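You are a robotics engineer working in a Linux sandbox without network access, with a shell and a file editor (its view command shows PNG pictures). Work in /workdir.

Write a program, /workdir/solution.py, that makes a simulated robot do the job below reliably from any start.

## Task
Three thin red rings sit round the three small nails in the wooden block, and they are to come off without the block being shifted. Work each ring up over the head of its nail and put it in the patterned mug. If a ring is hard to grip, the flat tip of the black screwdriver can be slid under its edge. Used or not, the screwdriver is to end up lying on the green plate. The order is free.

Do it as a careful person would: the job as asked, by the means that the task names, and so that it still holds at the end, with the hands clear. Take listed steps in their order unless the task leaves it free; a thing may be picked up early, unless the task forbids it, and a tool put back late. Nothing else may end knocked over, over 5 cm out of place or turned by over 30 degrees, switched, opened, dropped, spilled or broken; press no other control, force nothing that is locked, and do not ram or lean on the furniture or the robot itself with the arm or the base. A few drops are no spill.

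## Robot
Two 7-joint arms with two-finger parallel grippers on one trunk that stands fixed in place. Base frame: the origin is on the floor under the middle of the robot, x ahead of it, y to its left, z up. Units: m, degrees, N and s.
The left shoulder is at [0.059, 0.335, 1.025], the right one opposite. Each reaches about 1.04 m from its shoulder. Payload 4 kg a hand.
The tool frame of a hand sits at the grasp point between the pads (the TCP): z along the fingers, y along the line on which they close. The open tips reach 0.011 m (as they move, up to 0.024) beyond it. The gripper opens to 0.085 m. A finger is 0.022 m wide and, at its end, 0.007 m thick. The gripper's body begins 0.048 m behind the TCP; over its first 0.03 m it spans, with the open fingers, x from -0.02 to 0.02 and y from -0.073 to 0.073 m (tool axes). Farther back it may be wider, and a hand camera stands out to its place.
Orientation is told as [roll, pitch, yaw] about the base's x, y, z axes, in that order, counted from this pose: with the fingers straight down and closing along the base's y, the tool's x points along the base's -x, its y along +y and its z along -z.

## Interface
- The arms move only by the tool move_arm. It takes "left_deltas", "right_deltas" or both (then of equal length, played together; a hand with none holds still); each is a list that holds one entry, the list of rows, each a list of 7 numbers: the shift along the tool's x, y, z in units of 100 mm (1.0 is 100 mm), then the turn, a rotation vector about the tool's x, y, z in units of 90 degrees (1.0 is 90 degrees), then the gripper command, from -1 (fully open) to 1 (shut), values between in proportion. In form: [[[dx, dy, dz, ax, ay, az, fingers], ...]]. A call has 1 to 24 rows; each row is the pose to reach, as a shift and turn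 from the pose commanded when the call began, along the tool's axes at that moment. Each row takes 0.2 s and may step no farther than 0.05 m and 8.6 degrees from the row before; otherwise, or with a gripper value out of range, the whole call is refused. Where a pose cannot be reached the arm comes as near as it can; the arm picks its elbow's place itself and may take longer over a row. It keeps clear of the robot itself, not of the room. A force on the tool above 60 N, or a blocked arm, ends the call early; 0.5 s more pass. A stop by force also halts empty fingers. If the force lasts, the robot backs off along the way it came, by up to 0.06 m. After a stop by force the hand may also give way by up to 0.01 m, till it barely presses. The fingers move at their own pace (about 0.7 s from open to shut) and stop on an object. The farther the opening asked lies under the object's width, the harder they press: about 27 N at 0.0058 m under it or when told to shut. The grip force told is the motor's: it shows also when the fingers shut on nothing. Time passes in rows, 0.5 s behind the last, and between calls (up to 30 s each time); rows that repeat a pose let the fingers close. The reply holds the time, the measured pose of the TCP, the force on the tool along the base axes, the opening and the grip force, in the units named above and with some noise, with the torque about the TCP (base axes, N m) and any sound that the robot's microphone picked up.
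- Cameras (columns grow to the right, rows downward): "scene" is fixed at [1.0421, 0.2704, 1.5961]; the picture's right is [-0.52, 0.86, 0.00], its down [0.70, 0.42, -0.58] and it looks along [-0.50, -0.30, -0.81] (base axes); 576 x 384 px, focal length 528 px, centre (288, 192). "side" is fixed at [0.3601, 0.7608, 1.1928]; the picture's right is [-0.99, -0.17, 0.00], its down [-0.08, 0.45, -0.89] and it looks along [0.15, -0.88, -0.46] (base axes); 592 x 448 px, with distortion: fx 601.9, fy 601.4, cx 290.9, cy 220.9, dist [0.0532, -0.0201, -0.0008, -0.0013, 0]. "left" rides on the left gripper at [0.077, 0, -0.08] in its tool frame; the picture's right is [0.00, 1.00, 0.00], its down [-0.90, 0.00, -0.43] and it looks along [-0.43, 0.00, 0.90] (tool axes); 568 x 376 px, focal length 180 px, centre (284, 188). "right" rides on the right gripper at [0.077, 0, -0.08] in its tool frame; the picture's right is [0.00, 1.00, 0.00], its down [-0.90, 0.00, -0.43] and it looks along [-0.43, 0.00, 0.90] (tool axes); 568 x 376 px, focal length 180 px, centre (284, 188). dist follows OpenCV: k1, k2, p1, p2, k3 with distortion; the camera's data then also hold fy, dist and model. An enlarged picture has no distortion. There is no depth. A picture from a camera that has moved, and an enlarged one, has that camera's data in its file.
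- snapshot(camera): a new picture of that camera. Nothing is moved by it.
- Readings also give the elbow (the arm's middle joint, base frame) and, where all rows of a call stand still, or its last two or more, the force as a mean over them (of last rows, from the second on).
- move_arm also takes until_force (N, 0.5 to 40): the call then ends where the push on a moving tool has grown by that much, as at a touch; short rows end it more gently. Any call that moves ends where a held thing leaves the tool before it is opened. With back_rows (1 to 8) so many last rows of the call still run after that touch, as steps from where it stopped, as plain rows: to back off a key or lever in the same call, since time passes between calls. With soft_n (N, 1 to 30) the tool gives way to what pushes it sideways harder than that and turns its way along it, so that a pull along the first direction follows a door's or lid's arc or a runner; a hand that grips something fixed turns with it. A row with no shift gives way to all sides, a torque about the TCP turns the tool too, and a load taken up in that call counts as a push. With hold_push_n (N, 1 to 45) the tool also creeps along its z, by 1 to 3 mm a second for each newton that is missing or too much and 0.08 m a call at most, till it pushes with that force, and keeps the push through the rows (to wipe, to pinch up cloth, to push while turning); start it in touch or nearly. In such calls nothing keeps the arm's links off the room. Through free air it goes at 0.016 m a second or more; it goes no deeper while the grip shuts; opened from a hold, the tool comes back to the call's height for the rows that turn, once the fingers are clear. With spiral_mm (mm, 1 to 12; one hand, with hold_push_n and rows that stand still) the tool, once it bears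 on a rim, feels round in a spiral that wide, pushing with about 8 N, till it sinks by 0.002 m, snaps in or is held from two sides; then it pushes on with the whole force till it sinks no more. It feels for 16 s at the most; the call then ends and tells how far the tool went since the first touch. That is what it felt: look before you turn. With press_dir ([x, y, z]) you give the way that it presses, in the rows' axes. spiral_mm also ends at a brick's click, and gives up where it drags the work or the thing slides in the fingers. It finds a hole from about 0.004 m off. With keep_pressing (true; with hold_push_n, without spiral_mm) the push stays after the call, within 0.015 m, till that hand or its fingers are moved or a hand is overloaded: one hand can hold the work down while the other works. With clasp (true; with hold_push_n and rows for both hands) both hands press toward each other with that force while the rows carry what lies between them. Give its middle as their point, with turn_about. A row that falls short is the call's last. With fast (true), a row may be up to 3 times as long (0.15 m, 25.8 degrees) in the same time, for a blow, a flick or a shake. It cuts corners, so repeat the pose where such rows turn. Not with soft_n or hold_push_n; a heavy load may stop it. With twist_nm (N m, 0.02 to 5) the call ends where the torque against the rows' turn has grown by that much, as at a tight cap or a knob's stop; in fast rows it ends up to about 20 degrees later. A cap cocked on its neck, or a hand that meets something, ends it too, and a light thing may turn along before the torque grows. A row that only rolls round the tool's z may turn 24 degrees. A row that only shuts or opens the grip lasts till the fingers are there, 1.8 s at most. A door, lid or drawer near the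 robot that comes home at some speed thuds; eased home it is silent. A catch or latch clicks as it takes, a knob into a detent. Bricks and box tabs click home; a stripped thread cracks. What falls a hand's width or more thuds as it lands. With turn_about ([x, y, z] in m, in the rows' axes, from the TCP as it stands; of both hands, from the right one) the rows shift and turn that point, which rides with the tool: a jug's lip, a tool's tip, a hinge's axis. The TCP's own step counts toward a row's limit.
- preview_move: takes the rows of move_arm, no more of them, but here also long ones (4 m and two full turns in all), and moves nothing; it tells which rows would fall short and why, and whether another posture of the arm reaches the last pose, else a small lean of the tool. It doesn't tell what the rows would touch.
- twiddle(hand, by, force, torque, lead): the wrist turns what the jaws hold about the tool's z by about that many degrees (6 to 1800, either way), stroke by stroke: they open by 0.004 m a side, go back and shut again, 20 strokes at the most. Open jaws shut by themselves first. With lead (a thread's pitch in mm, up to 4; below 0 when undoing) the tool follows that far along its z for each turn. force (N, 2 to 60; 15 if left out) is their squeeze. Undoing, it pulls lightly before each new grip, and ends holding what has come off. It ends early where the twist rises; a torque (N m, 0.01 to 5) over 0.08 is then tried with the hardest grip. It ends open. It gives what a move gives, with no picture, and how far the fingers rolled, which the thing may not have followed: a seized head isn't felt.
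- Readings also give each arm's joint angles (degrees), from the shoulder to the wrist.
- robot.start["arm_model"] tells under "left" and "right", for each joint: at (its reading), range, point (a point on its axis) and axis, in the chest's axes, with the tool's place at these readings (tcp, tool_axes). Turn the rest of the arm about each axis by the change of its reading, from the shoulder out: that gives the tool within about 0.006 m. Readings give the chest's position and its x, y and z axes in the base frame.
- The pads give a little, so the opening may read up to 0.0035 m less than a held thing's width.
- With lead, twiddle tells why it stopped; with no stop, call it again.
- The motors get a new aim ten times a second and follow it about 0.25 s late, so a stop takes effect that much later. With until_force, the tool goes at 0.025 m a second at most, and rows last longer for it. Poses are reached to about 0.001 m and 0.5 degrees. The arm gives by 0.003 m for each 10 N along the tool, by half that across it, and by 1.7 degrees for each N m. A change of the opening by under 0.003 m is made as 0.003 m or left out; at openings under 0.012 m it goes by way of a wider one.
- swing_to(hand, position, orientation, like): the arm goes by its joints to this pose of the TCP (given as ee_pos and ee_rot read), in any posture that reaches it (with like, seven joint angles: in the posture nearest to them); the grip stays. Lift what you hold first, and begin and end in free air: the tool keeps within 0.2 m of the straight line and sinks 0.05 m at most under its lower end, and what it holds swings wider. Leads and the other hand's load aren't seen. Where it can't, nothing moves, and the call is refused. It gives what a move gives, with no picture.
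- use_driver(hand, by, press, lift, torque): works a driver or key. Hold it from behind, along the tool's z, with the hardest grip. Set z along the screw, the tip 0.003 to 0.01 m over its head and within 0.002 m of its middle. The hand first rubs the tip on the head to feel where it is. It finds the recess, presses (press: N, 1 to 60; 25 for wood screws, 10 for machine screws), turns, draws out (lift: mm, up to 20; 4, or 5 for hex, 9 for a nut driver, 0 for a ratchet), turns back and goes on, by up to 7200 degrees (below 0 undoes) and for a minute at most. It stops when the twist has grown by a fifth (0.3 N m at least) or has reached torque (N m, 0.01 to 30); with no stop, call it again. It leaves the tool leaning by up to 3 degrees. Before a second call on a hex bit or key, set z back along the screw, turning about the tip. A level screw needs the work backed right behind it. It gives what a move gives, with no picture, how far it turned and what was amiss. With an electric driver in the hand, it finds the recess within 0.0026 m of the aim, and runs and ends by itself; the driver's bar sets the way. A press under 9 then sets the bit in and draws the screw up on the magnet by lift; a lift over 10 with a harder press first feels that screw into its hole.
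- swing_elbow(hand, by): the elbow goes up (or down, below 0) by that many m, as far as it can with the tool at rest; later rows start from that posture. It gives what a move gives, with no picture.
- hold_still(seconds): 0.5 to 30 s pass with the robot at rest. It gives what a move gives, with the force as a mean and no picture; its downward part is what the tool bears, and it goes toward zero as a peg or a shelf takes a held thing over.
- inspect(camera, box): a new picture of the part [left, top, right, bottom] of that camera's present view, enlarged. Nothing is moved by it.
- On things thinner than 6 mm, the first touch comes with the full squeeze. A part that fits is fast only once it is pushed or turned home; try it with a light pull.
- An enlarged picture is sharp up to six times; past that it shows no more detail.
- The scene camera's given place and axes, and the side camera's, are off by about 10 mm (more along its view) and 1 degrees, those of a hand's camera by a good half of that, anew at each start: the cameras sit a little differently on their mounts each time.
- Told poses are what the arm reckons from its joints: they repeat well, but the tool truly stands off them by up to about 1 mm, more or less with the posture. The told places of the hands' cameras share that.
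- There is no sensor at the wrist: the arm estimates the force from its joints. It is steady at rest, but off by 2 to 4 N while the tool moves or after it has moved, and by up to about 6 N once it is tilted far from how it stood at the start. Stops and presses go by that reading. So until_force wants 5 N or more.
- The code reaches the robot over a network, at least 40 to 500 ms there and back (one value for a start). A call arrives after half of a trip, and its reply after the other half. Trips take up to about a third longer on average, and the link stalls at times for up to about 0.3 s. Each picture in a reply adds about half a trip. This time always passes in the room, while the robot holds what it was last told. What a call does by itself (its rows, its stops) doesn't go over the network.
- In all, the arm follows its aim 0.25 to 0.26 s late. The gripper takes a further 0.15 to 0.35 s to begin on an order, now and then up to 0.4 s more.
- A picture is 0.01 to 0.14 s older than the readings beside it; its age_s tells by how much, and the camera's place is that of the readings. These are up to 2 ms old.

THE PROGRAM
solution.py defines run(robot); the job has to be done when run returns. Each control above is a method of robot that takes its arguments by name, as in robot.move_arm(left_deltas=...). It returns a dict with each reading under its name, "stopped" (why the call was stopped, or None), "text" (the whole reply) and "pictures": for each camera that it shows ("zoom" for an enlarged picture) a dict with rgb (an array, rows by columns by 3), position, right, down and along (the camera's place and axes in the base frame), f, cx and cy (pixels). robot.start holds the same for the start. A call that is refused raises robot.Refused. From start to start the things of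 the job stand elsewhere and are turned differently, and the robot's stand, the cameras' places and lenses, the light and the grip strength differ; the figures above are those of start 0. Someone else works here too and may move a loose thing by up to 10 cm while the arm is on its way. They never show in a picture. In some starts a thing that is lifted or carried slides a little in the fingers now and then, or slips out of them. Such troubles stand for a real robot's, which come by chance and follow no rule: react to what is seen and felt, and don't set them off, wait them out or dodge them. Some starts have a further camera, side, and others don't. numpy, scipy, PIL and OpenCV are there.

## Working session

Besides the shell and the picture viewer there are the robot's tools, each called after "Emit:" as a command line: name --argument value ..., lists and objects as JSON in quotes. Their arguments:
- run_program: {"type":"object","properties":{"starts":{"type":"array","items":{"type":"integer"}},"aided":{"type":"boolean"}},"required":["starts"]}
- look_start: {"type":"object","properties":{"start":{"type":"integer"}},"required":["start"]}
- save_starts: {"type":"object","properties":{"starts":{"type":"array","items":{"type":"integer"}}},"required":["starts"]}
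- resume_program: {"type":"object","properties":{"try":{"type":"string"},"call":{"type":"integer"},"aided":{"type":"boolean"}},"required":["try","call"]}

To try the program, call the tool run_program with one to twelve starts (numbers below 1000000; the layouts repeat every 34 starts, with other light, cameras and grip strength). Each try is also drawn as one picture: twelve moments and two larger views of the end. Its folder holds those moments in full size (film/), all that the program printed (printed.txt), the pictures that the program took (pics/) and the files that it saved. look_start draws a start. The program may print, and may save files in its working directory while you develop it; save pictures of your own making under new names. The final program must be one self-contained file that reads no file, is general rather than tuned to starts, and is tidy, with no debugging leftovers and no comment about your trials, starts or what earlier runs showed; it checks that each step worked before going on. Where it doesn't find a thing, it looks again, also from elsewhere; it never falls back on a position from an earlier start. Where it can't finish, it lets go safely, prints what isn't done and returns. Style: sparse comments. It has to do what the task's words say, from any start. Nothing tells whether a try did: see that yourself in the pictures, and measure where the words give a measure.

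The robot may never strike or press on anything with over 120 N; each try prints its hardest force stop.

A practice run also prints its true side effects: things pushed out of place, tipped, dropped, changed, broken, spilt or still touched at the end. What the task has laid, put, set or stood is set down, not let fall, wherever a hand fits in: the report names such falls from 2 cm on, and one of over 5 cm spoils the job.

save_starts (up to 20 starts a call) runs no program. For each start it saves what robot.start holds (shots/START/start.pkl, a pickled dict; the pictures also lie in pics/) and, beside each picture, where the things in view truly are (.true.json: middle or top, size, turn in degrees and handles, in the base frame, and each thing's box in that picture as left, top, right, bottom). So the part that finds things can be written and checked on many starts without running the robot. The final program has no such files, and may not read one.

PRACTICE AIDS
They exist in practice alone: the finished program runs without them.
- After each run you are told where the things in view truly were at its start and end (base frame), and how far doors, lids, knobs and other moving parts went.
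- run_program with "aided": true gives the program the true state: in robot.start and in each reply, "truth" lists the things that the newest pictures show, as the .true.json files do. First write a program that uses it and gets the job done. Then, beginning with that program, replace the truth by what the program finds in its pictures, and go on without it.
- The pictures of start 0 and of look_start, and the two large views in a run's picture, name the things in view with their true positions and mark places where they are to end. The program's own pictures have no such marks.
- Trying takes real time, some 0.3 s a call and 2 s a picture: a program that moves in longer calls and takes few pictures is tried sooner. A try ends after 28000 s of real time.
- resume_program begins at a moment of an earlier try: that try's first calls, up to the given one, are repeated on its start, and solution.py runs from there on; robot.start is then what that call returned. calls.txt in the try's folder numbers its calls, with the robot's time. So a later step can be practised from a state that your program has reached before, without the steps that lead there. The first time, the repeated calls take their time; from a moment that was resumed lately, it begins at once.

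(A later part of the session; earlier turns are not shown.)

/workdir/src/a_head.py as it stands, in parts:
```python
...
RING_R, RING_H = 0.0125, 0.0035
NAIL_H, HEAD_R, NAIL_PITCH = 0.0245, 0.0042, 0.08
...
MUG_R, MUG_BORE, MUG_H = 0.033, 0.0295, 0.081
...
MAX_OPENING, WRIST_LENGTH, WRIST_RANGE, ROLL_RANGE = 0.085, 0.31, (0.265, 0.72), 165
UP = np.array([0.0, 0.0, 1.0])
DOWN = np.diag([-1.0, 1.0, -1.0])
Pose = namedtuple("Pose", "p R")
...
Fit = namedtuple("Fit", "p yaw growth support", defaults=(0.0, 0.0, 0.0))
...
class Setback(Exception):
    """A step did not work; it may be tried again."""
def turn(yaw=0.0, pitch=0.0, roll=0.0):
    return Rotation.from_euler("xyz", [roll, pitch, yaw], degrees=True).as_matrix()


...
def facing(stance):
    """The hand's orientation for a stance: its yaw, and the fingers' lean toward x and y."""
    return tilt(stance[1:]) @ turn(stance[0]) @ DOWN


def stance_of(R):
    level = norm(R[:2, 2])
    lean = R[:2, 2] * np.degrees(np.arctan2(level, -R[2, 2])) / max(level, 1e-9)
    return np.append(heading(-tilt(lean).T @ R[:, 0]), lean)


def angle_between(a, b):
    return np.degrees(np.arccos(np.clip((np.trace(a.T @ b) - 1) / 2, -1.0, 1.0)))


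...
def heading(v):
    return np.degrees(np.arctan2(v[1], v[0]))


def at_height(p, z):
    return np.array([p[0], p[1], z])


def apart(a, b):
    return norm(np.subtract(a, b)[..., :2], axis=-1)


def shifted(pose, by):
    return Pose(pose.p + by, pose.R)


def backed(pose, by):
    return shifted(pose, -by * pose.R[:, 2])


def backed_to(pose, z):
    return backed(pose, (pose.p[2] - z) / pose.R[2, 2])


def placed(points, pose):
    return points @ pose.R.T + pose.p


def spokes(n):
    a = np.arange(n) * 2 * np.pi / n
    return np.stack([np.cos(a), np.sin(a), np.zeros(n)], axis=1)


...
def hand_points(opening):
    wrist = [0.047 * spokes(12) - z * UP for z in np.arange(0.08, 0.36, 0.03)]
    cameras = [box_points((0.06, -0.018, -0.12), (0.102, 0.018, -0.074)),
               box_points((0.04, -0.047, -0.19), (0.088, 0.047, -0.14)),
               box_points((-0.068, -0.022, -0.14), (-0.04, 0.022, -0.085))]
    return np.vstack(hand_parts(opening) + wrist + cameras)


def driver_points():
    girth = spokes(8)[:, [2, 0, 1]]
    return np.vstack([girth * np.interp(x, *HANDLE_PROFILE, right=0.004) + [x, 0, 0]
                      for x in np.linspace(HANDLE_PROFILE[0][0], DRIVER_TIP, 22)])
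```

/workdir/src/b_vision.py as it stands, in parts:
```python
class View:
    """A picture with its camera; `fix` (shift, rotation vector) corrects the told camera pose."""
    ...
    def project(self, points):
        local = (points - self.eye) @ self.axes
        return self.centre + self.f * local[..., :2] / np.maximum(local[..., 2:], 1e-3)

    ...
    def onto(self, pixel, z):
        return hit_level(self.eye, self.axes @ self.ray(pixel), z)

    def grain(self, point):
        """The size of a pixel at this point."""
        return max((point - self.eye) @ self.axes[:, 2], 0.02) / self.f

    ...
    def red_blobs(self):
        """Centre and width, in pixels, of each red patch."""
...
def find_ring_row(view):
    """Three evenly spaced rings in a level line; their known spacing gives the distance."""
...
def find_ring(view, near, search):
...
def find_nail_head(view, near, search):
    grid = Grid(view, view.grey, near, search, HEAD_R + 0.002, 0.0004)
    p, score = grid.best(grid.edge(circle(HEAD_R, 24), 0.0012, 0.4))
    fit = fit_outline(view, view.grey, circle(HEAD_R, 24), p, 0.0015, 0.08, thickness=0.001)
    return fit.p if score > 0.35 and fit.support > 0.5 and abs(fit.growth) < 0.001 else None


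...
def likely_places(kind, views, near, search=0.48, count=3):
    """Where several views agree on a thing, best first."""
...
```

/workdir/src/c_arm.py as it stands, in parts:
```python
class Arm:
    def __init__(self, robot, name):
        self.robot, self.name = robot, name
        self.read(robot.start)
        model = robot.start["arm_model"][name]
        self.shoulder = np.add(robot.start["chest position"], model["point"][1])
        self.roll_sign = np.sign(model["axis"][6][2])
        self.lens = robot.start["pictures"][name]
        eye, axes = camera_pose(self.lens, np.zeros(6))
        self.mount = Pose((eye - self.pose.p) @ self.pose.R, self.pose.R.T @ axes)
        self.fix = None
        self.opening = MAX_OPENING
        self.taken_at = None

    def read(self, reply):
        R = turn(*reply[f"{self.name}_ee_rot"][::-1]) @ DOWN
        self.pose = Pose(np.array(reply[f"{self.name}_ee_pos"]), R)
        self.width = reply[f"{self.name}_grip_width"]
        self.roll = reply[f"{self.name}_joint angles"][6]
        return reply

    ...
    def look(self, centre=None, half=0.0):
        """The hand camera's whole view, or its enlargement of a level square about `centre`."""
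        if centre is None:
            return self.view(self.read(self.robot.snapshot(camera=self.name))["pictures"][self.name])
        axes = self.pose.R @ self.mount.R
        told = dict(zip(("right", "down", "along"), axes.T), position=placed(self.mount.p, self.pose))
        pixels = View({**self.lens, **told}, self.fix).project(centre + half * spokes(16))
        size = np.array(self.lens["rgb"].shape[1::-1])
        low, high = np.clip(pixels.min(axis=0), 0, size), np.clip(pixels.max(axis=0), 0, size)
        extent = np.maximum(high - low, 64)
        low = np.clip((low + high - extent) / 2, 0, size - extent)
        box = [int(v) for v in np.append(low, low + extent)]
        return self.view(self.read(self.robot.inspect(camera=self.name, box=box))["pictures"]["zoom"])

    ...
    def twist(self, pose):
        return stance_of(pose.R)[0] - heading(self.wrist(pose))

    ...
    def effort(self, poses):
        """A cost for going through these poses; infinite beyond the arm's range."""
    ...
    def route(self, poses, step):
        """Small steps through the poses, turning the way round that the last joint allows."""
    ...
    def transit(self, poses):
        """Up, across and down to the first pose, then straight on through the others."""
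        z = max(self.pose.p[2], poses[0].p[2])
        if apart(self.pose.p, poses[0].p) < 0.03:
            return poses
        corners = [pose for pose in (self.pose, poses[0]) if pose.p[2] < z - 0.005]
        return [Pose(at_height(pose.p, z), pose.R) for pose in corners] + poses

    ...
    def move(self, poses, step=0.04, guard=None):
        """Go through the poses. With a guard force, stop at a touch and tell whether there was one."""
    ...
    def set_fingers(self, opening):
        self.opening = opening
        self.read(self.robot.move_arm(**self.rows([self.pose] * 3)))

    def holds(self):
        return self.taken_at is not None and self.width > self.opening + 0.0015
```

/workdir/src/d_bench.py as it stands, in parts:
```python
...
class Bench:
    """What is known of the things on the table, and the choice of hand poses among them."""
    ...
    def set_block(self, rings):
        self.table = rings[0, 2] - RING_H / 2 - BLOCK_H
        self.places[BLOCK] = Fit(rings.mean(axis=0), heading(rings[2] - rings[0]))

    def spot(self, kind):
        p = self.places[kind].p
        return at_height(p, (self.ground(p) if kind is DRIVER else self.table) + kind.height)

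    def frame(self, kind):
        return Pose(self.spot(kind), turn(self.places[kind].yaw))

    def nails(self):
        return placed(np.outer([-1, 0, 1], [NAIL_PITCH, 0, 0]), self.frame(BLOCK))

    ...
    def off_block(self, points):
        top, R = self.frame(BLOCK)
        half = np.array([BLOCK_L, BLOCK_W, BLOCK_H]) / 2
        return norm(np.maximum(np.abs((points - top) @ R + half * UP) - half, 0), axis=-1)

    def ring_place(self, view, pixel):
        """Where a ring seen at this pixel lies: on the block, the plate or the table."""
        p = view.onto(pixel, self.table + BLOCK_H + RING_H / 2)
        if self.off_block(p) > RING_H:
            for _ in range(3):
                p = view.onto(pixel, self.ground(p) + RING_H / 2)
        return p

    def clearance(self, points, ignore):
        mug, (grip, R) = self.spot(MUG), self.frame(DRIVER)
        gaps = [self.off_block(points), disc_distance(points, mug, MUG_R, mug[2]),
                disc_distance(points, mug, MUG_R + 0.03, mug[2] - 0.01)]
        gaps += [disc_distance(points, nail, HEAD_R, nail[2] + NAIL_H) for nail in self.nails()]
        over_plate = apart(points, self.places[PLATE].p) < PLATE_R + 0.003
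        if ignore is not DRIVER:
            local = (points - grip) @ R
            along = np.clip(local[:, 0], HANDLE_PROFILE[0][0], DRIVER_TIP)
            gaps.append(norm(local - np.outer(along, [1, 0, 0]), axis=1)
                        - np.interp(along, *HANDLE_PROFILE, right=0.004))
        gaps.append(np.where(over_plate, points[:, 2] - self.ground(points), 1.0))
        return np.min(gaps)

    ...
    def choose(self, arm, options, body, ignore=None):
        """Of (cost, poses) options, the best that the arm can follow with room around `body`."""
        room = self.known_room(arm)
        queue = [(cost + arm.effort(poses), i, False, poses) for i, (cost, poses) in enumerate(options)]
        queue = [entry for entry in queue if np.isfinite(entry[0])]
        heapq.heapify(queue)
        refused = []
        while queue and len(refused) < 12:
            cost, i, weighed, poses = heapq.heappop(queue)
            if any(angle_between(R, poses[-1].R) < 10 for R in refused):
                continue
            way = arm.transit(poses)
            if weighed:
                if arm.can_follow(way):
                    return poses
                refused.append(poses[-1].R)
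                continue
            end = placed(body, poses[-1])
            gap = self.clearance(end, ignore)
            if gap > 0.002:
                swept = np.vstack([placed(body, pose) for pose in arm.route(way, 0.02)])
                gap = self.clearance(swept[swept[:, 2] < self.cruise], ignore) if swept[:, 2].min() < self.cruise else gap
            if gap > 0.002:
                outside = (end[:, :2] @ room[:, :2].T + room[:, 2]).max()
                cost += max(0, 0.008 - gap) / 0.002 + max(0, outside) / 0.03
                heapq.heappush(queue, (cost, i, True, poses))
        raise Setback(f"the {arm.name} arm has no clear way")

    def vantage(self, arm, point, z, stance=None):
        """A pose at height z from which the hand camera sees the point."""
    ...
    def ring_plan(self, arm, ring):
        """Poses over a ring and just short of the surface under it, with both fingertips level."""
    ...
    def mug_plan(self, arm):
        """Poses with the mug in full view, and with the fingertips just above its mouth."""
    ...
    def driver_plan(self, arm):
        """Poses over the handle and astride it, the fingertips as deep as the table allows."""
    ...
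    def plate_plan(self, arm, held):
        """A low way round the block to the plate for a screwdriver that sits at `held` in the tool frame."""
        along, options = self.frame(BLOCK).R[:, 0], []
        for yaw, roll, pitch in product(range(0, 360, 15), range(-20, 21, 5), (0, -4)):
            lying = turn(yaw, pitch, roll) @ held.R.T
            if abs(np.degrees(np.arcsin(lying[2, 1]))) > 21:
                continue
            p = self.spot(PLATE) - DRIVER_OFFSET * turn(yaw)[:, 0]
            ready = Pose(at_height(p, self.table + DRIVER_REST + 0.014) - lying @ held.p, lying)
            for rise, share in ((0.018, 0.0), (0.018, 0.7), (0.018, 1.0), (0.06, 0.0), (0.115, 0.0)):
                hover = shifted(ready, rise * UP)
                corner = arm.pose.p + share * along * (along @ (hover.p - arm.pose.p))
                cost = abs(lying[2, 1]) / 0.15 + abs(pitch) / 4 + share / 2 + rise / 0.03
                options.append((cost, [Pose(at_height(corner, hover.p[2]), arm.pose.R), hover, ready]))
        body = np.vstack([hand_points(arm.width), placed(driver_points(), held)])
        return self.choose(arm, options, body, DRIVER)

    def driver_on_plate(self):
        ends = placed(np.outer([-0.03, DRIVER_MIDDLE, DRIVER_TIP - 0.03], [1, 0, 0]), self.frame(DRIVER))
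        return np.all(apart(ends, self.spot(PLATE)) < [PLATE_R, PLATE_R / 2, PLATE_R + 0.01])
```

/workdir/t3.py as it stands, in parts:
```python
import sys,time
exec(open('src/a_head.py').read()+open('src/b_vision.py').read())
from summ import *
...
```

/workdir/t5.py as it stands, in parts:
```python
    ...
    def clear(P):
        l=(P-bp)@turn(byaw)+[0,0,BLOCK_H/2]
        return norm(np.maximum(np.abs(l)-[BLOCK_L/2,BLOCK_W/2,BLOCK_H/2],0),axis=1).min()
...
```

```bash
cd /workdir && python - <<'EOF'
s=open('src/d_bench.py').read()
a=s.index('            lying = turn(yaw, pitch, roll) @ held.R.T'); b=s.index('        body = np.vstack([hand_points(arm.width), placed(driver_points(), held)])')
s=s[:a]+'''            R = turn(yaw, pitch, roll) @ held.R.T
            p = self.spot(PLATE) - DRIVER_OFFSET * turn(yaw)[:, 0]
            ready = Pose(at_height(p, self.table + DRIVER_REST + 0.014) - R @ held.p, R)
            if not np.isfinite(arm.effort([ready])):
                continue
            for rise, share in ((0.018, 0.0), (0.018, 0.7), (0.018, 1.0), (0.06, 0.0), (0.115, 0.0)):
                hover = shifted(ready, rise * UP)
                corner = arm.pose.p + share * along * (along @ (hover.p - arm.pose.p))
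                cost = abs(roll) / 8 + abs(pitch) / 4 + share / 2 + rise / 0.03
                options.append((cost, [Pose(at_height(corner, hover.p[2]), arm.pose.R), hover, ready]))
'''+s[b:]
s=s.replace('''            end = placed(body, poses[-1])
            gap = self.clearance(end, ignore)
            if gap > 0.002:
                swept = np.vstack([placed(body, pose) for pose in arm.route(way, 0.02)])
                gap = self.clearance(swept[swept[:, 2] < self.cruise], ignore) if swept[:, 2].min() < self.cruise else gap
            if gap > 0.002:
''','''            end = placed(body, poses[-1])
            gap = self.clearance(end, ignore)
            if gap > 0.002:
                gap = self.clearance(np.vstack([placed(body, pose) for pose in arm.route(way, 0.02)]), ignore)
            if gap > 0.002:
''')
s=s.replace('''    def clearance(self, points, ignore):
''','''    def clearance(self, points, ignore):
        points = points[points[:, 2] < self.cruise]
''').replace("return np.min(gaps)","return np.min(gaps, initial=1.0)")
open('src/d_bench.py','w').write(s)
s=open('src/a_head.py').read()
s=s.replace('''UP = np.array([0.0, 0.0, 1.0])''','''RING_OPEN, RING_GRIP, RING_RELEASE = 0.036, 0.020, 0.029
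DRIVER_OPEN, DRIVER_OFFSET, DRIVER_REST = 0.046, 0.048, 0.029
UP = np.array([0.0, 0.0, 1.0])''')
open('src/a_head.py','w').write(s)
EOF
cat > src/e_job.py <<'EOF'


class Job:
    def __init__(self, robot):
        self.robot = robot
        self.arms = [Arm(robot, name) for name in ("left", "right")]
        self.arm = None
        self.bench = Bench()
        self.rings = []
        self.delivered = 0
        self.held = None

    def take_stock(self):
        """Rough places of all the things, from the views that the robot has at hand."""
        bench = self.bench
        for shift in ((0, 0, 0), (0, 0, 0), (0.08, -0.12, 0), (-0.16, 0, 0), (0, 0.24, 0)):
            for arm in self.arms:
                if any(shift) and np.isfinite(arm.effort([shifted(arm.pose, shift)])):
                    arm.move([shifted(arm.pose, shift)])
            views = [arm.look() for arm in self.arms] + [self.scene_view()]
            rows = [row for row in map(find_ring_row, views) if row is not None]
            if rows:
                break
        else:
            raise Setback("the rings on the block were not found")
        bench.set_block(min(rows, key=lambda row: sum(norm(row[1] - other[1]) for other in rows)))
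        for kind in (PLATE, MUG, DRIVER):
            near = at_height(bench.spot(BLOCK), bench.table + kind.height)
            bench.places[kind] = Fit(likely_places(kind, views, near)[0])

    def scene_view(self):
        return View(self.robot.snapshot(camera="scene")["pictures"]["scene"])

    def use_arm_for(self, *points):
        """Take the arm that is nearest to these points, with the other one out of its way."""
        usable = [arm for arm in self.arms if arm.fix is not None or self.delivered == 0]
        arm = min(usable, key=lambda arm: max(apart(points, arm.shoulder)))
        if arm is not self.arm:
            self.park(self.arms[arm is self.arms[0]])
            self.arm = arm
        if arm.fix is None:
            self.calibrate()

    def park(self, arm):
        self.rise(arm)
        p = at_height(arm.shoulder + [0.33, 0, 0], max(self.bench.table + 0.385, arm.pose.p[2]))
        roll = np.clip(arm.roll, -140, 140)
        yaw = arm.twist(arm.pose) + arm.roll_sign * (roll - arm.roll)
        arm.move(arm.transit([Pose(p, facing((yaw, 0, 0)))]))

    def rise(self, arm):
        if arm.pose.p[2] < self.bench.cruise - 0.005:
            arm.move([backed_to(arm.pose, self.bench.cruise)], 0.02)

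    def go(self, poses):
        self.arm.move(self.arm.transit(poses), 0.025 if self.arm.holds() else 0.04)

    def calibrate(self):
        """Find how the hand camera really sits, from three views of the three rings."""
        arm, bench = self.arm, self.bench
        if not self.see_ring_row():
            raise Setback("the three rings were not seen from above")
        rings, views = bench.nails() + UP * RING_H / 2, []
        azimuth = heading(rings[1] - arm.shoulder)
        way = -np.sign(arm.roll) * arm.roll_sign
        first = arm.twist(arm.pose) + azimuth + way * (abs(arm.roll) - 135 if abs(arm.roll) > 135 else 0)
        for k in range(3):
            stance = (first + 70 * k * way, *(18 * turn(azimuth + 90 * (k - 1))[:2, 0]))
            self.go(bench.vantage(arm, rings[1], rings[1, 2] + 0.13, stance))
            views.append(arm.look(rings[1], NAIL_PITCH + 0.05))
        fix = None
        for search in (0.03, 0.005):
            sightings = []
            for view, (index, ring) in product([View(v.picture, fix) for v in views], enumerate(rings)):
                fit = find_ring(view, ring, search)
                if fit and fit.support > 0.6:
                    sightings.append((view, view.project(fit.p), index))
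            if len(sightings) < 7:
                raise Setback("too few rings were seen to calibrate the hand camera")
            fix, rings, miss = solve_mount(sightings, rings)
        if miss > 0.0015:
            raise Setback("the views of the rings disagree")
        arm.fix = fix
        bench.set_block(rings)
        self.rings = list(rings)

    def see_ring_row(self):
        for _ in self.outlooks(self.bench.spot(BLOCK)):
            row = find_ring_row(self.arm.look(self.bench.spot(BLOCK), 0.22))
            if row is not None:
                self.bench.set_block(row)
                return True
        return False

    def outlooks(self, point):
        """Move the hand camera high over a point, then over places around it and the block."""
        bench, arm = self.bench, self.arm
        self.rise(arm)
        around = bench.spot(BLOCK) + 0.17 * spokes(4) @ bench.frame(BLOCK).R.T
        for target in [point] + sorted(around, key=lambda p: apart(p, point)):
            try:
                self.go(bench.vantage(arm, target, bench.table + 0.29))
            except Setback:
                continue
            yield

    def sight(self, kind):
        """Look where a thing was, then as far around as someone may have moved it."""
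        for search in (0.02, 0.13):
            near = self.bench.spot(kind)
            fit = kind.find(self.arm.look(near, kind.radius + search + 0.01), near, search)
            if fit:
                self.bench.places[kind] = fit
                return True
        return False

    def locate(self, kind):
        bench = self.bench
        for _ in self.outlooks(bench.spot(kind)):
            if self.sight(kind):
                return
            near = at_height(bench.spot(BLOCK), bench.table + kind.height)
            for p in likely_places(kind, [self.arm.look(), self.scene_view()], near):
                fit = kind.find(self.arm.look(p, kind.radius + 0.05), p, 0.04)
                if fit:
                    bench.places[kind] = fit
                    return
        raise Setback(f"the {kind.name} was not found")

    def check_block(self):
        known = self.bench.places[BLOCK]
        if self.sight(BLOCK) and apart(known.p, self.bench.spot(BLOCK)) < 0.006:
            self.bench.places[BLOCK] = known

    def close_in(self, plan, look):
        """Hover as `plan` says until what `look` sees from there no longer changes the plan."""
        arm, looked = self.arm, False
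        for _ in range(7):
            poses = plan()
            if looked and norm(poses[-2].p - arm.pose.p) < 0.012 and angle_between(poses[-2].R, arm.pose.R) < 12:
                return poses[-2:]
            self.go(poses[:-1])
            self.check_grip()
            looked = look()
        raise Setback("the thing's place did not settle")

    def track(self, kind):
        if self.sight(kind):
            return True
        self.locate(kind)
        return False

    def check_grip(self):
        if self.arm.taken_at is not None and not self.arm.holds():
            raise Setback("what the hand held has slipped out")

    def put_driver_on_plate(self):
        bench = self.bench
        if not (self.arm and self.arm.holds()):
            self.use_arm_for(bench.spot(DRIVER), bench.spot(PLATE))
            self.locate(DRIVER)
            self.track(PLATE)
            if bench.driver_on_plate():
                return
            self.pick_driver()
        self.lay_driver()
        if not (self.track(DRIVER) | self.track(PLATE) | True and bench.driver_on_plate()):
            raise Setback("the screwdriver does not lie well on the plate")

    def pick_driver(self):
        arm, bench = self.arm, self.bench
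        arm.set_fingers(DRIVER_OPEN)

        def look():
            self.check_block()
            return self.track(DRIVER)

        hover, grasp = self.close_in(lambda: bench.driver_plan(arm), look)
        arm.move([hover])
        if arm.move([backed(grasp, 0.008)], 0.005, guard=8):
            raise Setback("the fingers met something on the way to the handle")
        if arm.move([backed(grasp, -0.001)], 0.002, guard=6):
            arm.move([backed(arm.pose, 0.0025)])
        arm.set_fingers(0.0)
        if not 0.026 < arm.width < 0.039:
            raise Setback("the handle is not between the fingers")
        arm.taken_at = arm.pose
        grip, R = bench.frame(DRIVER)
        x = arm.pose.R.T @ R[:, 0] * [1, 0, 1]
        y = np.array([0, -np.sign(x[0]), 0])
        x /= norm(x)
        self.held = Pose((grip - arm.pose.p) @ arm.pose.R * [1, 0, 1], np.column_stack([x, y, np.cross(x, y)]))
        arm.move([backed(arm.pose, 0.04)], 0.008)
        self.check_grip()

    def lay_driver(self):
        arm, bench = self.arm, self.bench
        hover, ready = self.close_in(lambda: bench.plate_plan(arm, self.held), lambda: self.track(PLATE))
        arm.move([hover])
        if not arm.move([ready], 0.004, guard=6):
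            arm.move([shifted(ready, -0.015 * UP)], 0.0015, guard=5)
        self.check_grip()
        axis = arm.pose.R @ self.held.R[:, 0]
        bench.places[DRIVER] = Fit(placed(self.held.p, arm.pose), heading(axis))
        self.let_go(DRIVER_OPEN)
        self.rise(arm)

    def let_go(self, opening):
        self.arm.set_fingers(opening)
        self.arm.taken_at = self.held = None

    def put_ring_in_mug(self):
        bench = self.bench
        if not (self.arm and self.arm.holds()):
            self.use_arm_for(*self.rings or [bench.spot(BLOCK)], bench.spot(MUG))
            if not self.rings:
                self.search_rings()
            self.pick_ring()
        self.drop_ring()

    def search_rings(self):
        """Look all round for rings that are not in the mug."""
        arm, bench = self.arm, self.bench
        for _ in self.outlooks(at_height(arm.pose.p, bench.table)):
            self.check_block()
            self.sight(MUG)
            view, mouth = arm.look(), bench.spot(MUG)
            for pixel, width in view.red_blobs():
                p = bench.ring_place(view, pixel)
                in_mug = apart(view.onto(pixel, mouth[2]), mouth) < MUG_R
                if not in_mug and 0.4 < width * view.grain(p) / (2 * RING_R) < 1.6:
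                    fit = find_ring(arm.look(p, 0.04), p, 0.015)
                    if fit:
                        self.rings.append(fit.p)
            if self.rings:
                return
        raise Setback("no further ring was found")

    def pick_ring(self):
        arm, bench = self.arm, self.bench
        self.rings.sort(key=lambda p: apart(p, bench.spot(MUG)))
        arm.set_fingers(RING_OPEN)

        def look():
            fit = find_ring(arm.look(self.rings[0], 0.035), self.rings[0], 0.015)
            if not fit:
                raise Setback("the ring is not where it was")
            self.rings[0] = fit.p
            return True

        try:
            hover, ready = self.close_in(lambda: bench.ring_plan(arm, self.rings[0]), look)
        except Setback:
            self.rings = []
            raise
        ring = self.rings[0]
        arm.move([Pose(at_height(ready.p, ready.p[2] + 0.035), ready.R)], 0.02)
        if arm.move([ready], 0.005, guard=8):
            raise Setback("the fingers met something on the way to the ring")
        if not arm.move([shifted(ready, -0.018 * UP)], 0.002, guard=5):
            raise Setback("the fingers found no surface under the ring")
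        arm.move([shifted(arm.pose, 0.001 * UP)])
        arm.set_fingers(RING_GRIP)
        if not RING_GRIP + 0.002 < arm.width < 2 * RING_R + 0.003:
            raise Setback("the ring is not between the fingers")
        arm.taken_at = arm.pose
        self.rings.pop(0)
        self.work_over_head(ring)

    def work_over_head(self, ring):
        """Lift the gripped ring, centred on its nail if it is round one."""
        arm, centring = self.arm, np.zeros(3)
        if self.bench.off_block(ring) < RING_H:
            view = arm.look(ring + UP * NAIL_H / 2, 0.03)
            fit = find_ring(view, ring, 0.005)
            ring = fit.p if fit else ring
            head = find_nail_head(view, ring + UP * (NAIL_H - RING_H / 2), 0.007)
            if head is not None:
                centring = at_height(head - ring, 0.0)
        start = arm.pose
        arm.move([shifted(start, 0.003 * UP), shifted(start, centring + 0.007 * UP)], 0.002)
        if arm.move([shifted(start, centring + 0.034 * UP)], 0.003, guard=6):
            raise Setback("the ring caught on the nail's head")
        self.check_grip()

    def drop_ring(self):
        arm, bench = self.arm, self.bench
        self.rise(arm)
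        hover, ready = self.close_in(lambda: bench.mug_plan(arm), lambda: self.track(MUG))
        arm.move([ready], 0.012)
        arm.move([shifted(ready, -0.043 * UP)], 0.003, guard=5)
        self.check_grip()
        if arm.pose.p[2] > ready.p[2] - 0.03:
            raise Setback("the fingers did not get into the mug")
        self.let_go(RING_RELEASE)
        self.delivered += 1
        arm.set_fingers(RING_GRIP)
        arm.move([ready], 0.008)
        self.rise(arm)

    def recover(self):
        """After a setback: free the hand if it holds nothing, and get it clear."""
        arm = self.arm
        if arm is None:
            return
        if not arm.holds():
            arm.taken_at = None
            if arm.width > arm.opening + 0.0015:
                arm.set_fingers(min(arm.width + 0.008, MAX_OPENING))
            self.rise(arm)

    def persist(self, step, tries):
        for _ in range(tries):
            try:
                try:
                    step()
                    return True
                except Setback as setback:
                    print(f"Setback: {setback}.")
                    self.recover()
            except (Setback, self.robot.Refused) as trouble:
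                print(f"Setback: {trouble}.")
        return False


def run(robot):
    job = Job(robot)
    job.take_stock()
    job.persist(job.put_driver_on_plate, 3)
    while job.delivered < 3 and job.persist(job.put_ring_in_mug, 3):
        pass
    job.park(job.arm)
EOF
cat > src/z_dev.py <<'EOF'


# ---- development hook (not part of the final program) ----
import pickle as _pickle, time as _time
_LOG = []
class _Proxy:
    def __init__(s, robot):
        s._r = robot; s.n = 0; s.truth = None
    def __getattr__(s, k):
        v = getattr(s._r, k)
        if k in ("start", "Refused"): return v
        def call(**kw):
            r = v(**kw); s.n += 1
            if r.get("truth"): s.truth = r["truth"]
            if k == "move_arm":
                n = "left" if "left_deltas" in kw else "right"
                print(f"  [{s.n}] t={r['time']} {n[0]} rows={len(kw[n+'_deltas'][0])} g={kw.get('until_force')} p={r[n+'_ee_pos']} r={r[n+'_ee_rot']} F={r[n+'_wrist_force']} w={r[n+'_grip_width']} f={r[n+'_finger_force']} j7={r[n+'_joint angles'][6]}"
                      + (f" STOP {r['stopped']}" if r["stopped"] else "") + (" TEXT " + " ".join(l for l in r["text"].splitlines() if "sound" in l.lower() or "heard" in l.lower()) if "sound" in r["text"].lower() or "heard" in r["text"].lower() else ""))
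            elif k == "preview_move":
                print(f"  [{s.n}] preview {[k for k in r if 'left_' not in k and 'right_' not in k] if s.n < 8 else ''} {r['text'][:400]!r}")
            return r
        return call
def _wrap(name):
    f = globals()[name]
    def g(view, near, search):
        t = _time.process_time(); out = f(view, near, search)
        tr = ""
        key = {"find_ring": "hose washer", "find_mug": "mug", "find_plate": "plate", "find_driver": "flat screwdriver", "find_block": "blocking with nails"}.get(name)
        true = None
        if _P.truth and key and out is not None:
            c = [np.array(t_["centre"]) + {"mug": -0.016, "flat screwdriver": -0.06}.get(key, 0) * turn(t_.get("yaw") or 0)[:, 0] for t_ in _P.truth if t_["name"] == key]
            if c:
                true = min(c, key=lambda p: apart(p, out.p)); tr = f" ERR {np.round((out.p - true)[:2] * 1000, 1)}"
        o = None if out is None else np.round(out, 4) if name == "find_nail_head" else f"{np.round(out.p, 4)} yaw={out.yaw:.1f} gr={out.growth*1000:.1f} sup={out.support:.2f}"
        print(f"  [{_P.n}] {name} s={search} -> {o}{tr} ({_time.process_time()-t:.1f}s)")
        _LOG.append(dict(n=_P.n, name=name, picture=view.picture, eye=view.eye, axes=view.axes, hidden=view.hidden, near=near, search=search, truth=_P.truth, out=None if out is None else tuple(out)))
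        return out
    globals()[name] = g
    return g
for _n in ("find_ring", "find_nail_head", "find_mug", "find_plate", "find_driver", "find_block"): _wrap(_n)
BLOCK, PLATE, MUG, DRIVER = (k._replace(find=globals()[k.find.__name__]) for k in (BLOCK, PLATE, MUG, DRIVER))
_solve = solve_mount
def solve_mount(s, r):
    out = _solve(s, r); print("  mount", len(s), np.round(out[0][:3] * 1000, 1), np.round(np.degrees(out[0][3:]), 2), "rings", np.round(out[1], 4).tolist(), "miss", round(out[2] * 1000, 2)); return out
def _trace(cls, names):
    for n in names:
        def mk(n, f):
            def g(self, *a, **k):
                t = _time.process_time()
                if cls is Job: print(f"{n} {[getattr(x, 'name', '') for x in a]}")
                out = f(self, *a, **k)
                if cls is Bench: print(f"  {n}: {np.round(out[-1].p, 4)} stance {np.round(stance_of(out[-1].R))} ({_time.process_time()-t:.1f}s)")
                return out
            return g
        setattr(cls, n, mk(n, getattr(cls, n)))
_trace(Job, ["calibrate", "locate", "pick_driver", "lay_driver", "pick_ring", "drop_ring", "search_rings", "park", "recover"])
_trace(Bench, ["vantage", "ring_plan", "mug_plan", "driver_plan", "plate_plan"])
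_run = run
def run(robot):
    global _P
    _P = _Proxy(robot); _P.truth = robot.start.get("truth")
    try:
        _run(_P)
    finally:
        _pickle.dump(_LOG, open("finds.pkl", "wb"))
EOF
cat > build.sh <<'EOF'
#!/bin/bash
cd /workdir
cat src/a_head.py src/b_vision.py src/c_arm.py src/d_bench.py src/e_job.py > solution.py
[ "$1" = dev ] && cat src/z_dev.py >> solution.py
python -c "import solution" && wc -l solution.py
EOF
chmod +x build.sh; ./build.sh dev
```

```text
1112 solution.py
```

Emit:
run_program --starts '[0]' --aided true

```text
start 0: the program crashed; ended at 0 s after 1 calls; force stops 0; side effects: none; picture: runs/008_start0/film.png
truly, at the start (base frame, m): hose washer middle [0.516, 0.134, 0.749], turned -135.0 degrees; mug middle [0.578, 0.236, 0.698], turned -143.0 degrees; hose washer middle [0.573, 0.078, 0.749], turned -135.0 degrees; hose washer middle [0.629, 0.021, 0.749], turned -90.0 degrees; flat screwdriver middle [0.476, 0.033, 0.673], turned -37.0 degrees; plate middle [0.765, -0.185, 0.669], turned 171.0 degrees; first nail middle [0.516, 0.134, 0.761], slid to 0.0 (shut 0.0, open 0.022); third nail middle [0.629, 0.021, 0.761], slid to 0.0 (shut 0.0, open 0.022); second nail middle [0.573, 0.078, 0.761], slid to 0.0 (shut 0.0, open 0.022); blocking with nails middle [0.573, 0.078, 0.702], turned -135.0 degrees; kettle lid middle [0.834, 0.416, 0.873], turned to -0.0 degrees (shut 0.0, open 82.0); kettle switch middle [0.724, 0.41, 0.696], turned to 0.0 degrees (shut 0.0, open 14.0)
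truly, at the end (base frame, m): hose washer middle [0.516, 0.134, 0.749], turned -135.0 degrees; mug middle [0.578, 0.236, 0.698], turned -143.0 degrees; hose washer middle [0.573, 0.078, 0.749], turned -135.0 degrees; hose washer middle [0.629, 0.021, 0.749], turned -90.0 degrees; flat screwdriver middle [0.476, 0.033, 0.673], turned -37.0 degrees; plate middle [0.765, -0.185, 0.669], turned 171.0 degrees; first nail middle [0.516, 0.134, 0.761], slid to 0.0 (shut 0.0, open 0.022); third nail middle [0.629, 0.021, 0.761], slid to 0.0 (shut 0.0, open 0.022); second nail middle [0.573, 0.078, 0.761], slid to 0.0 (shut 0.0, open 0.022); blocking with nails middle [0.573, 0.078, 0.702], turned -135.0 degrees; kettle lid middle [0.834, 0.416, 0.873], turned to -0.0 degrees (shut 0.0, open 82.0); kettle switch middle [0.724, 0.41, 0.696], turned to 0.0 degrees (shut 0.0, open 14.0)
truly, parts that move: first nail slides from 0 (shut) to 22 (open) mm: 0 at the start, 0 to 0 on the way, 0 at the end; third nail slides from 0 (shut) to 22 (open) mm: 0 at the start, 0 to 0 on the way, 0 at the end; second nail slides from 0 (shut) to 22 (open) mm: 0 at the start, 0 to 0 on the way, 0 at the end; kettle lid turns from 0 (shut) to 82 (open) degrees: -0 at the start, -0 to -0 on the way, -0 at the end; kettle switch turns from 0 (shut) to 14 (open) degrees: 0 at the start, 0 to 0 on the way, 0 at the end
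Traceback (most recent call last):
  File "solution.py", line 1110, in run
    _run(_P)
    ~~~~^^^^
  File "solution.py", line 1043, in run
    job.take_stock()
    ~~~~~~~~~~~~~~^^
  File "solution.py", line 735, in take_stock
    views = [arm.look() for arm in self.arms] + [self.scene_view()]
             ~~~~~~~~^^
  File "solution.py", line 467, in look
    return self.view(self.read(self.robot.snapshot(camera=self.name))["pictures"][self.name])
                     ~~~~~~~~~^^^^^^^^^^^^^^^^^^^^^^^^^^^^^^^^^^^^^^^
  File "solution.py", line 454, in read
    R = turn(*reply[f"{self.name}_ee_rot"][::-1]) @ DOWN
              ~~~~~^^^^^^^^^^^^^^^^^^^^^^^
KeyError: 'left_ee_rot'
```

```bash
cd /workdir && sed -i 's/self.view(self.read(self.robot.snapshot(camera=self.name))\["pictures"\]/self.view(self.robot.snapshot(camera=self.name)["pictures"]/; s/self.view(self.read(self.robot.inspect(camera=self.name, box=box))\["pictures"\]/self.view(self.robot.inspect(camera=self.name, box=box)["pictures"]/' src/c_arm.py && ./build.sh dev
```

```text
1112 solution.py
```

Emit:
run_program --starts '[0]' --aided true

```text
start 0: the program ran to its end; ended at 210 s after 158 calls; force stops 0; side effects: none; picture: runs/009_start0/film.png
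truly, at the start (base frame, m): hose washer middle [0.516, 0.134, 0.749], turned -135.0 degrees; mug middle [0.578, 0.236, 0.698], turned -143.0 degrees; hose washer middle [0.573, 0.078, 0.749], turned -135.0 degrees; hose washer middle [0.629, 0.021, 0.749], turned -90.0 degrees; flat screwdriver middle [0.476, 0.033, 0.673], turned -37.0 degrees; plate middle [0.765, -0.185, 0.669], turned 171.0 degrees; first nail middle [0.516, 0.134, 0.761], slid to 0.0 (shut 0.0, open 0.022); third nail middle [0.629, 0.021, 0.761], slid to 0.0 (shut 0.0, open 0.022); second nail middle [0.573, 0.078, 0.761], slid to 0.0 (shut 0.0, open 0.022); blocking with nails middle [0.573, 0.078, 0.702], turned -135.0 degrees; kettle lid middle [0.834, 0.416, 0.873], turned to -0.0 degrees (shut 0.0, open 82.0); kettle switch middle [0.724, 0.41, 0.696], turned to 0.0 degrees (shut 0.0, open 14.0)
truly, at the end (base frame, m): hose washer middle [0.605, 0.253, 0.666], turned 151.0 degrees; mug middle [0.579, 0.237, 0.698], turned -144.0 degrees; hose washer middle [0.599, 0.249, 0.671], turned -121.0 degrees; hose washer middle [0.589, 0.245, 0.67], turned -74.0 degrees; flat screwdriver middle [0.532, -0.006, 0.671], turned -26.0 degrees; plate middle [0.765, -0.185, 0.669], turned 171.0 degrees; first nail middle [0.516, 0.134, 0.761], slid to 0.0 (shut 0.0, open 0.022); second nail middle [0.573, 0.078, 0.761], slid to 0.0 (shut 0.0, open 0.022)
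truly, parts that move: first nail slides from 0 (shut) to 22 (open) mm: 0 at the start, 0 to 0 on the way, 0 at the end; third nail slides from 0 (shut) to 22 (open) mm: 0 at the start, 0 to 0 on the way, -0 at the end; second nail slides from 0 (shut) to 22 (open) mm: 0 at the start, 0 to 0 on the way, 0 at the end; kettle lid turns from 0 (shut) to 82 (open) degrees: -0 at the start, -0 to -0 on the way, -0 at the end; kettle switch turns from 0 (shut) to 14 (open) degrees: 0 at the start, 0 to 0 on the way, 0 at the end; microwave time dial turns from 0 (shut) to 330 (open) degrees: -0 at the start, -0 to -0 on the way, -0 at the end
j7=53.4
  [140] t=180.2 l rows=7 g=8 p=[0.6288, 0.0224, 0.7782] r=[-0.2, 0.0, 100.3] F=[-0.4, -0.1, -0.1] w=0.0356 f=0.0 j7=53.6
  [141] t=182.3 l rows=10 g=5 p=[0.6295, 0.0221, 0.7704] r=[-0.1, 0.0, 100.3] F=[-0.4, 0.5, 0.2] w=0.0356 f=0.0 j7=53.7 STOP stopped in row 8 (left hand): the force on the tool changed by as much as was asked; the commanded pose now lies on the row's line, as far along as the tool got
  [142] t=183.1 l rows=1 g=None p=[0.6289, 0.0223, 0.7709] r=[-0.1, 0.0, 100.3] F=[-1.3, 0.3, 0.4] w=0.0356 f=0.1 j7=53.6
  [143] t=185.2 l rows=3 g=None p=[0.6289, 0.0224, 0.7714] r=[-0.2, 0.0, 99.8] F=[-1.6, 0.0, 0.4] w=0.0245 f=16.2 j7=54.1
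  [144] find_ring s=0.005 -> [0.629  0.0228 0.7485] yaw=0.0 gr=0.3 sup=0.62 ERR [1.  1.8] (0.0s)
  [144] find_nail_head s=0.007 -> [0.6304 0.021  0.7713] (0.0s)
  [145] t=186.9 l rows=5 g=None p=[0.6308, 0.02, 0.7778] r=[-0.2, 0.0, 99.8] F=[-1.6, 1.0, -1.2] w=0.0245 f=15.6 j7=53.9
  [146] t=189.4 l rows=10 g=6 p=[0.6297, 0.0205, 0.8062] r=[-0.2, 0.0, 99.8] F=[-1.0, 0.8, -1.0] w=0.0245 f=16.4 j7=53.7
drop_ring []
  [147] t=190.2 l rows=1 g=None p=[0.6302, 0.0215, 0.8235] r=[-0.1, 0.0, 99.8] F=[0.4, 0.3, -0.1] w=0.0245 f=15.9 j7=53.7
  [148] preview  'every row is in reach'
  mug_plan: [0.5915 0.2481 0.7768] stance [120.   0.   0.] (0.6s)
  [149] t=193.6 l rows=11 g=None p=[0.5778, 0.2689, 0.8258] r=[0.1, 0.3, 120.2] F=[0.0, -0.7, 0.5] w=0.0245 f=16.1 j7=58.9
  [150] find_mug s=0.02 -> [0.5922 0.2473 0.7388] yaw=0.0 gr=1.3 sup=0.67 ERR [0.4 0.6] (0.0s)
  [151] preview  'every row is in reach'
  mug_plan: [0.5922 0.2473 0.7768] stance [120.   0.   0.] (0.7s)
  [152] t=196.0 l rows=5 g=None p=[0.5925, 0.2476, 0.776] r=[0.1, 0.2, 120.1] F=[-1.4, 1.8, 1.4] w=0.0245 f=15.7 j7=57.0
  [153] t=199.6 l rows=15 g=5 p=[0.5923, 0.2475, 0.7338] r=[0.1, -0.4, 120.2] F=[0.0, 0.5, 0.7] w=0.0245 f=15.5 j7=56.8
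  [154] t=201.3 l rows=3 g=None p=[0.592, 0.2473, 0.7342] r=[-0.3, -0.3, 119.8] F=[0.7, -0.5, -0.8] w=0.0292 f=0.0 j7=56.8
  [155] t=202.9 l rows=3 g=None p=[0.5921, 0.2472, 0.7342] r=[-0.3, -0.3, 119.8] F=[0.6, -0.5, -0.8] w=0.0202 f=0.0 j7=56.8
  [156] t=204.7 l rows=6 g=None p=[0.5919, 0.2471, 0.7763] r=[0.2, -0.3, 120.3] F=[-0.7, 0.5, -1.5] w=0.0202 f=0.0 j7=56.1
  [157] t=205.9 l rows=3 g=None p=[0.592, 0.2473, 0.8251] r=[0.2, -0.3, 120.3] F=[-1.5, 1.8, -1.5] w=0.0202 f=0.1 j7=56.2
park ['left']
  [158] t=209.6 l rows=12 g=None p=[0.3895, 0.3362, 1.0421] r=[-0.1, 0.4, 129.4] F=[-0.3, 0.7, -0.4] w=0.0202 f=0.1 j7=53.3
```

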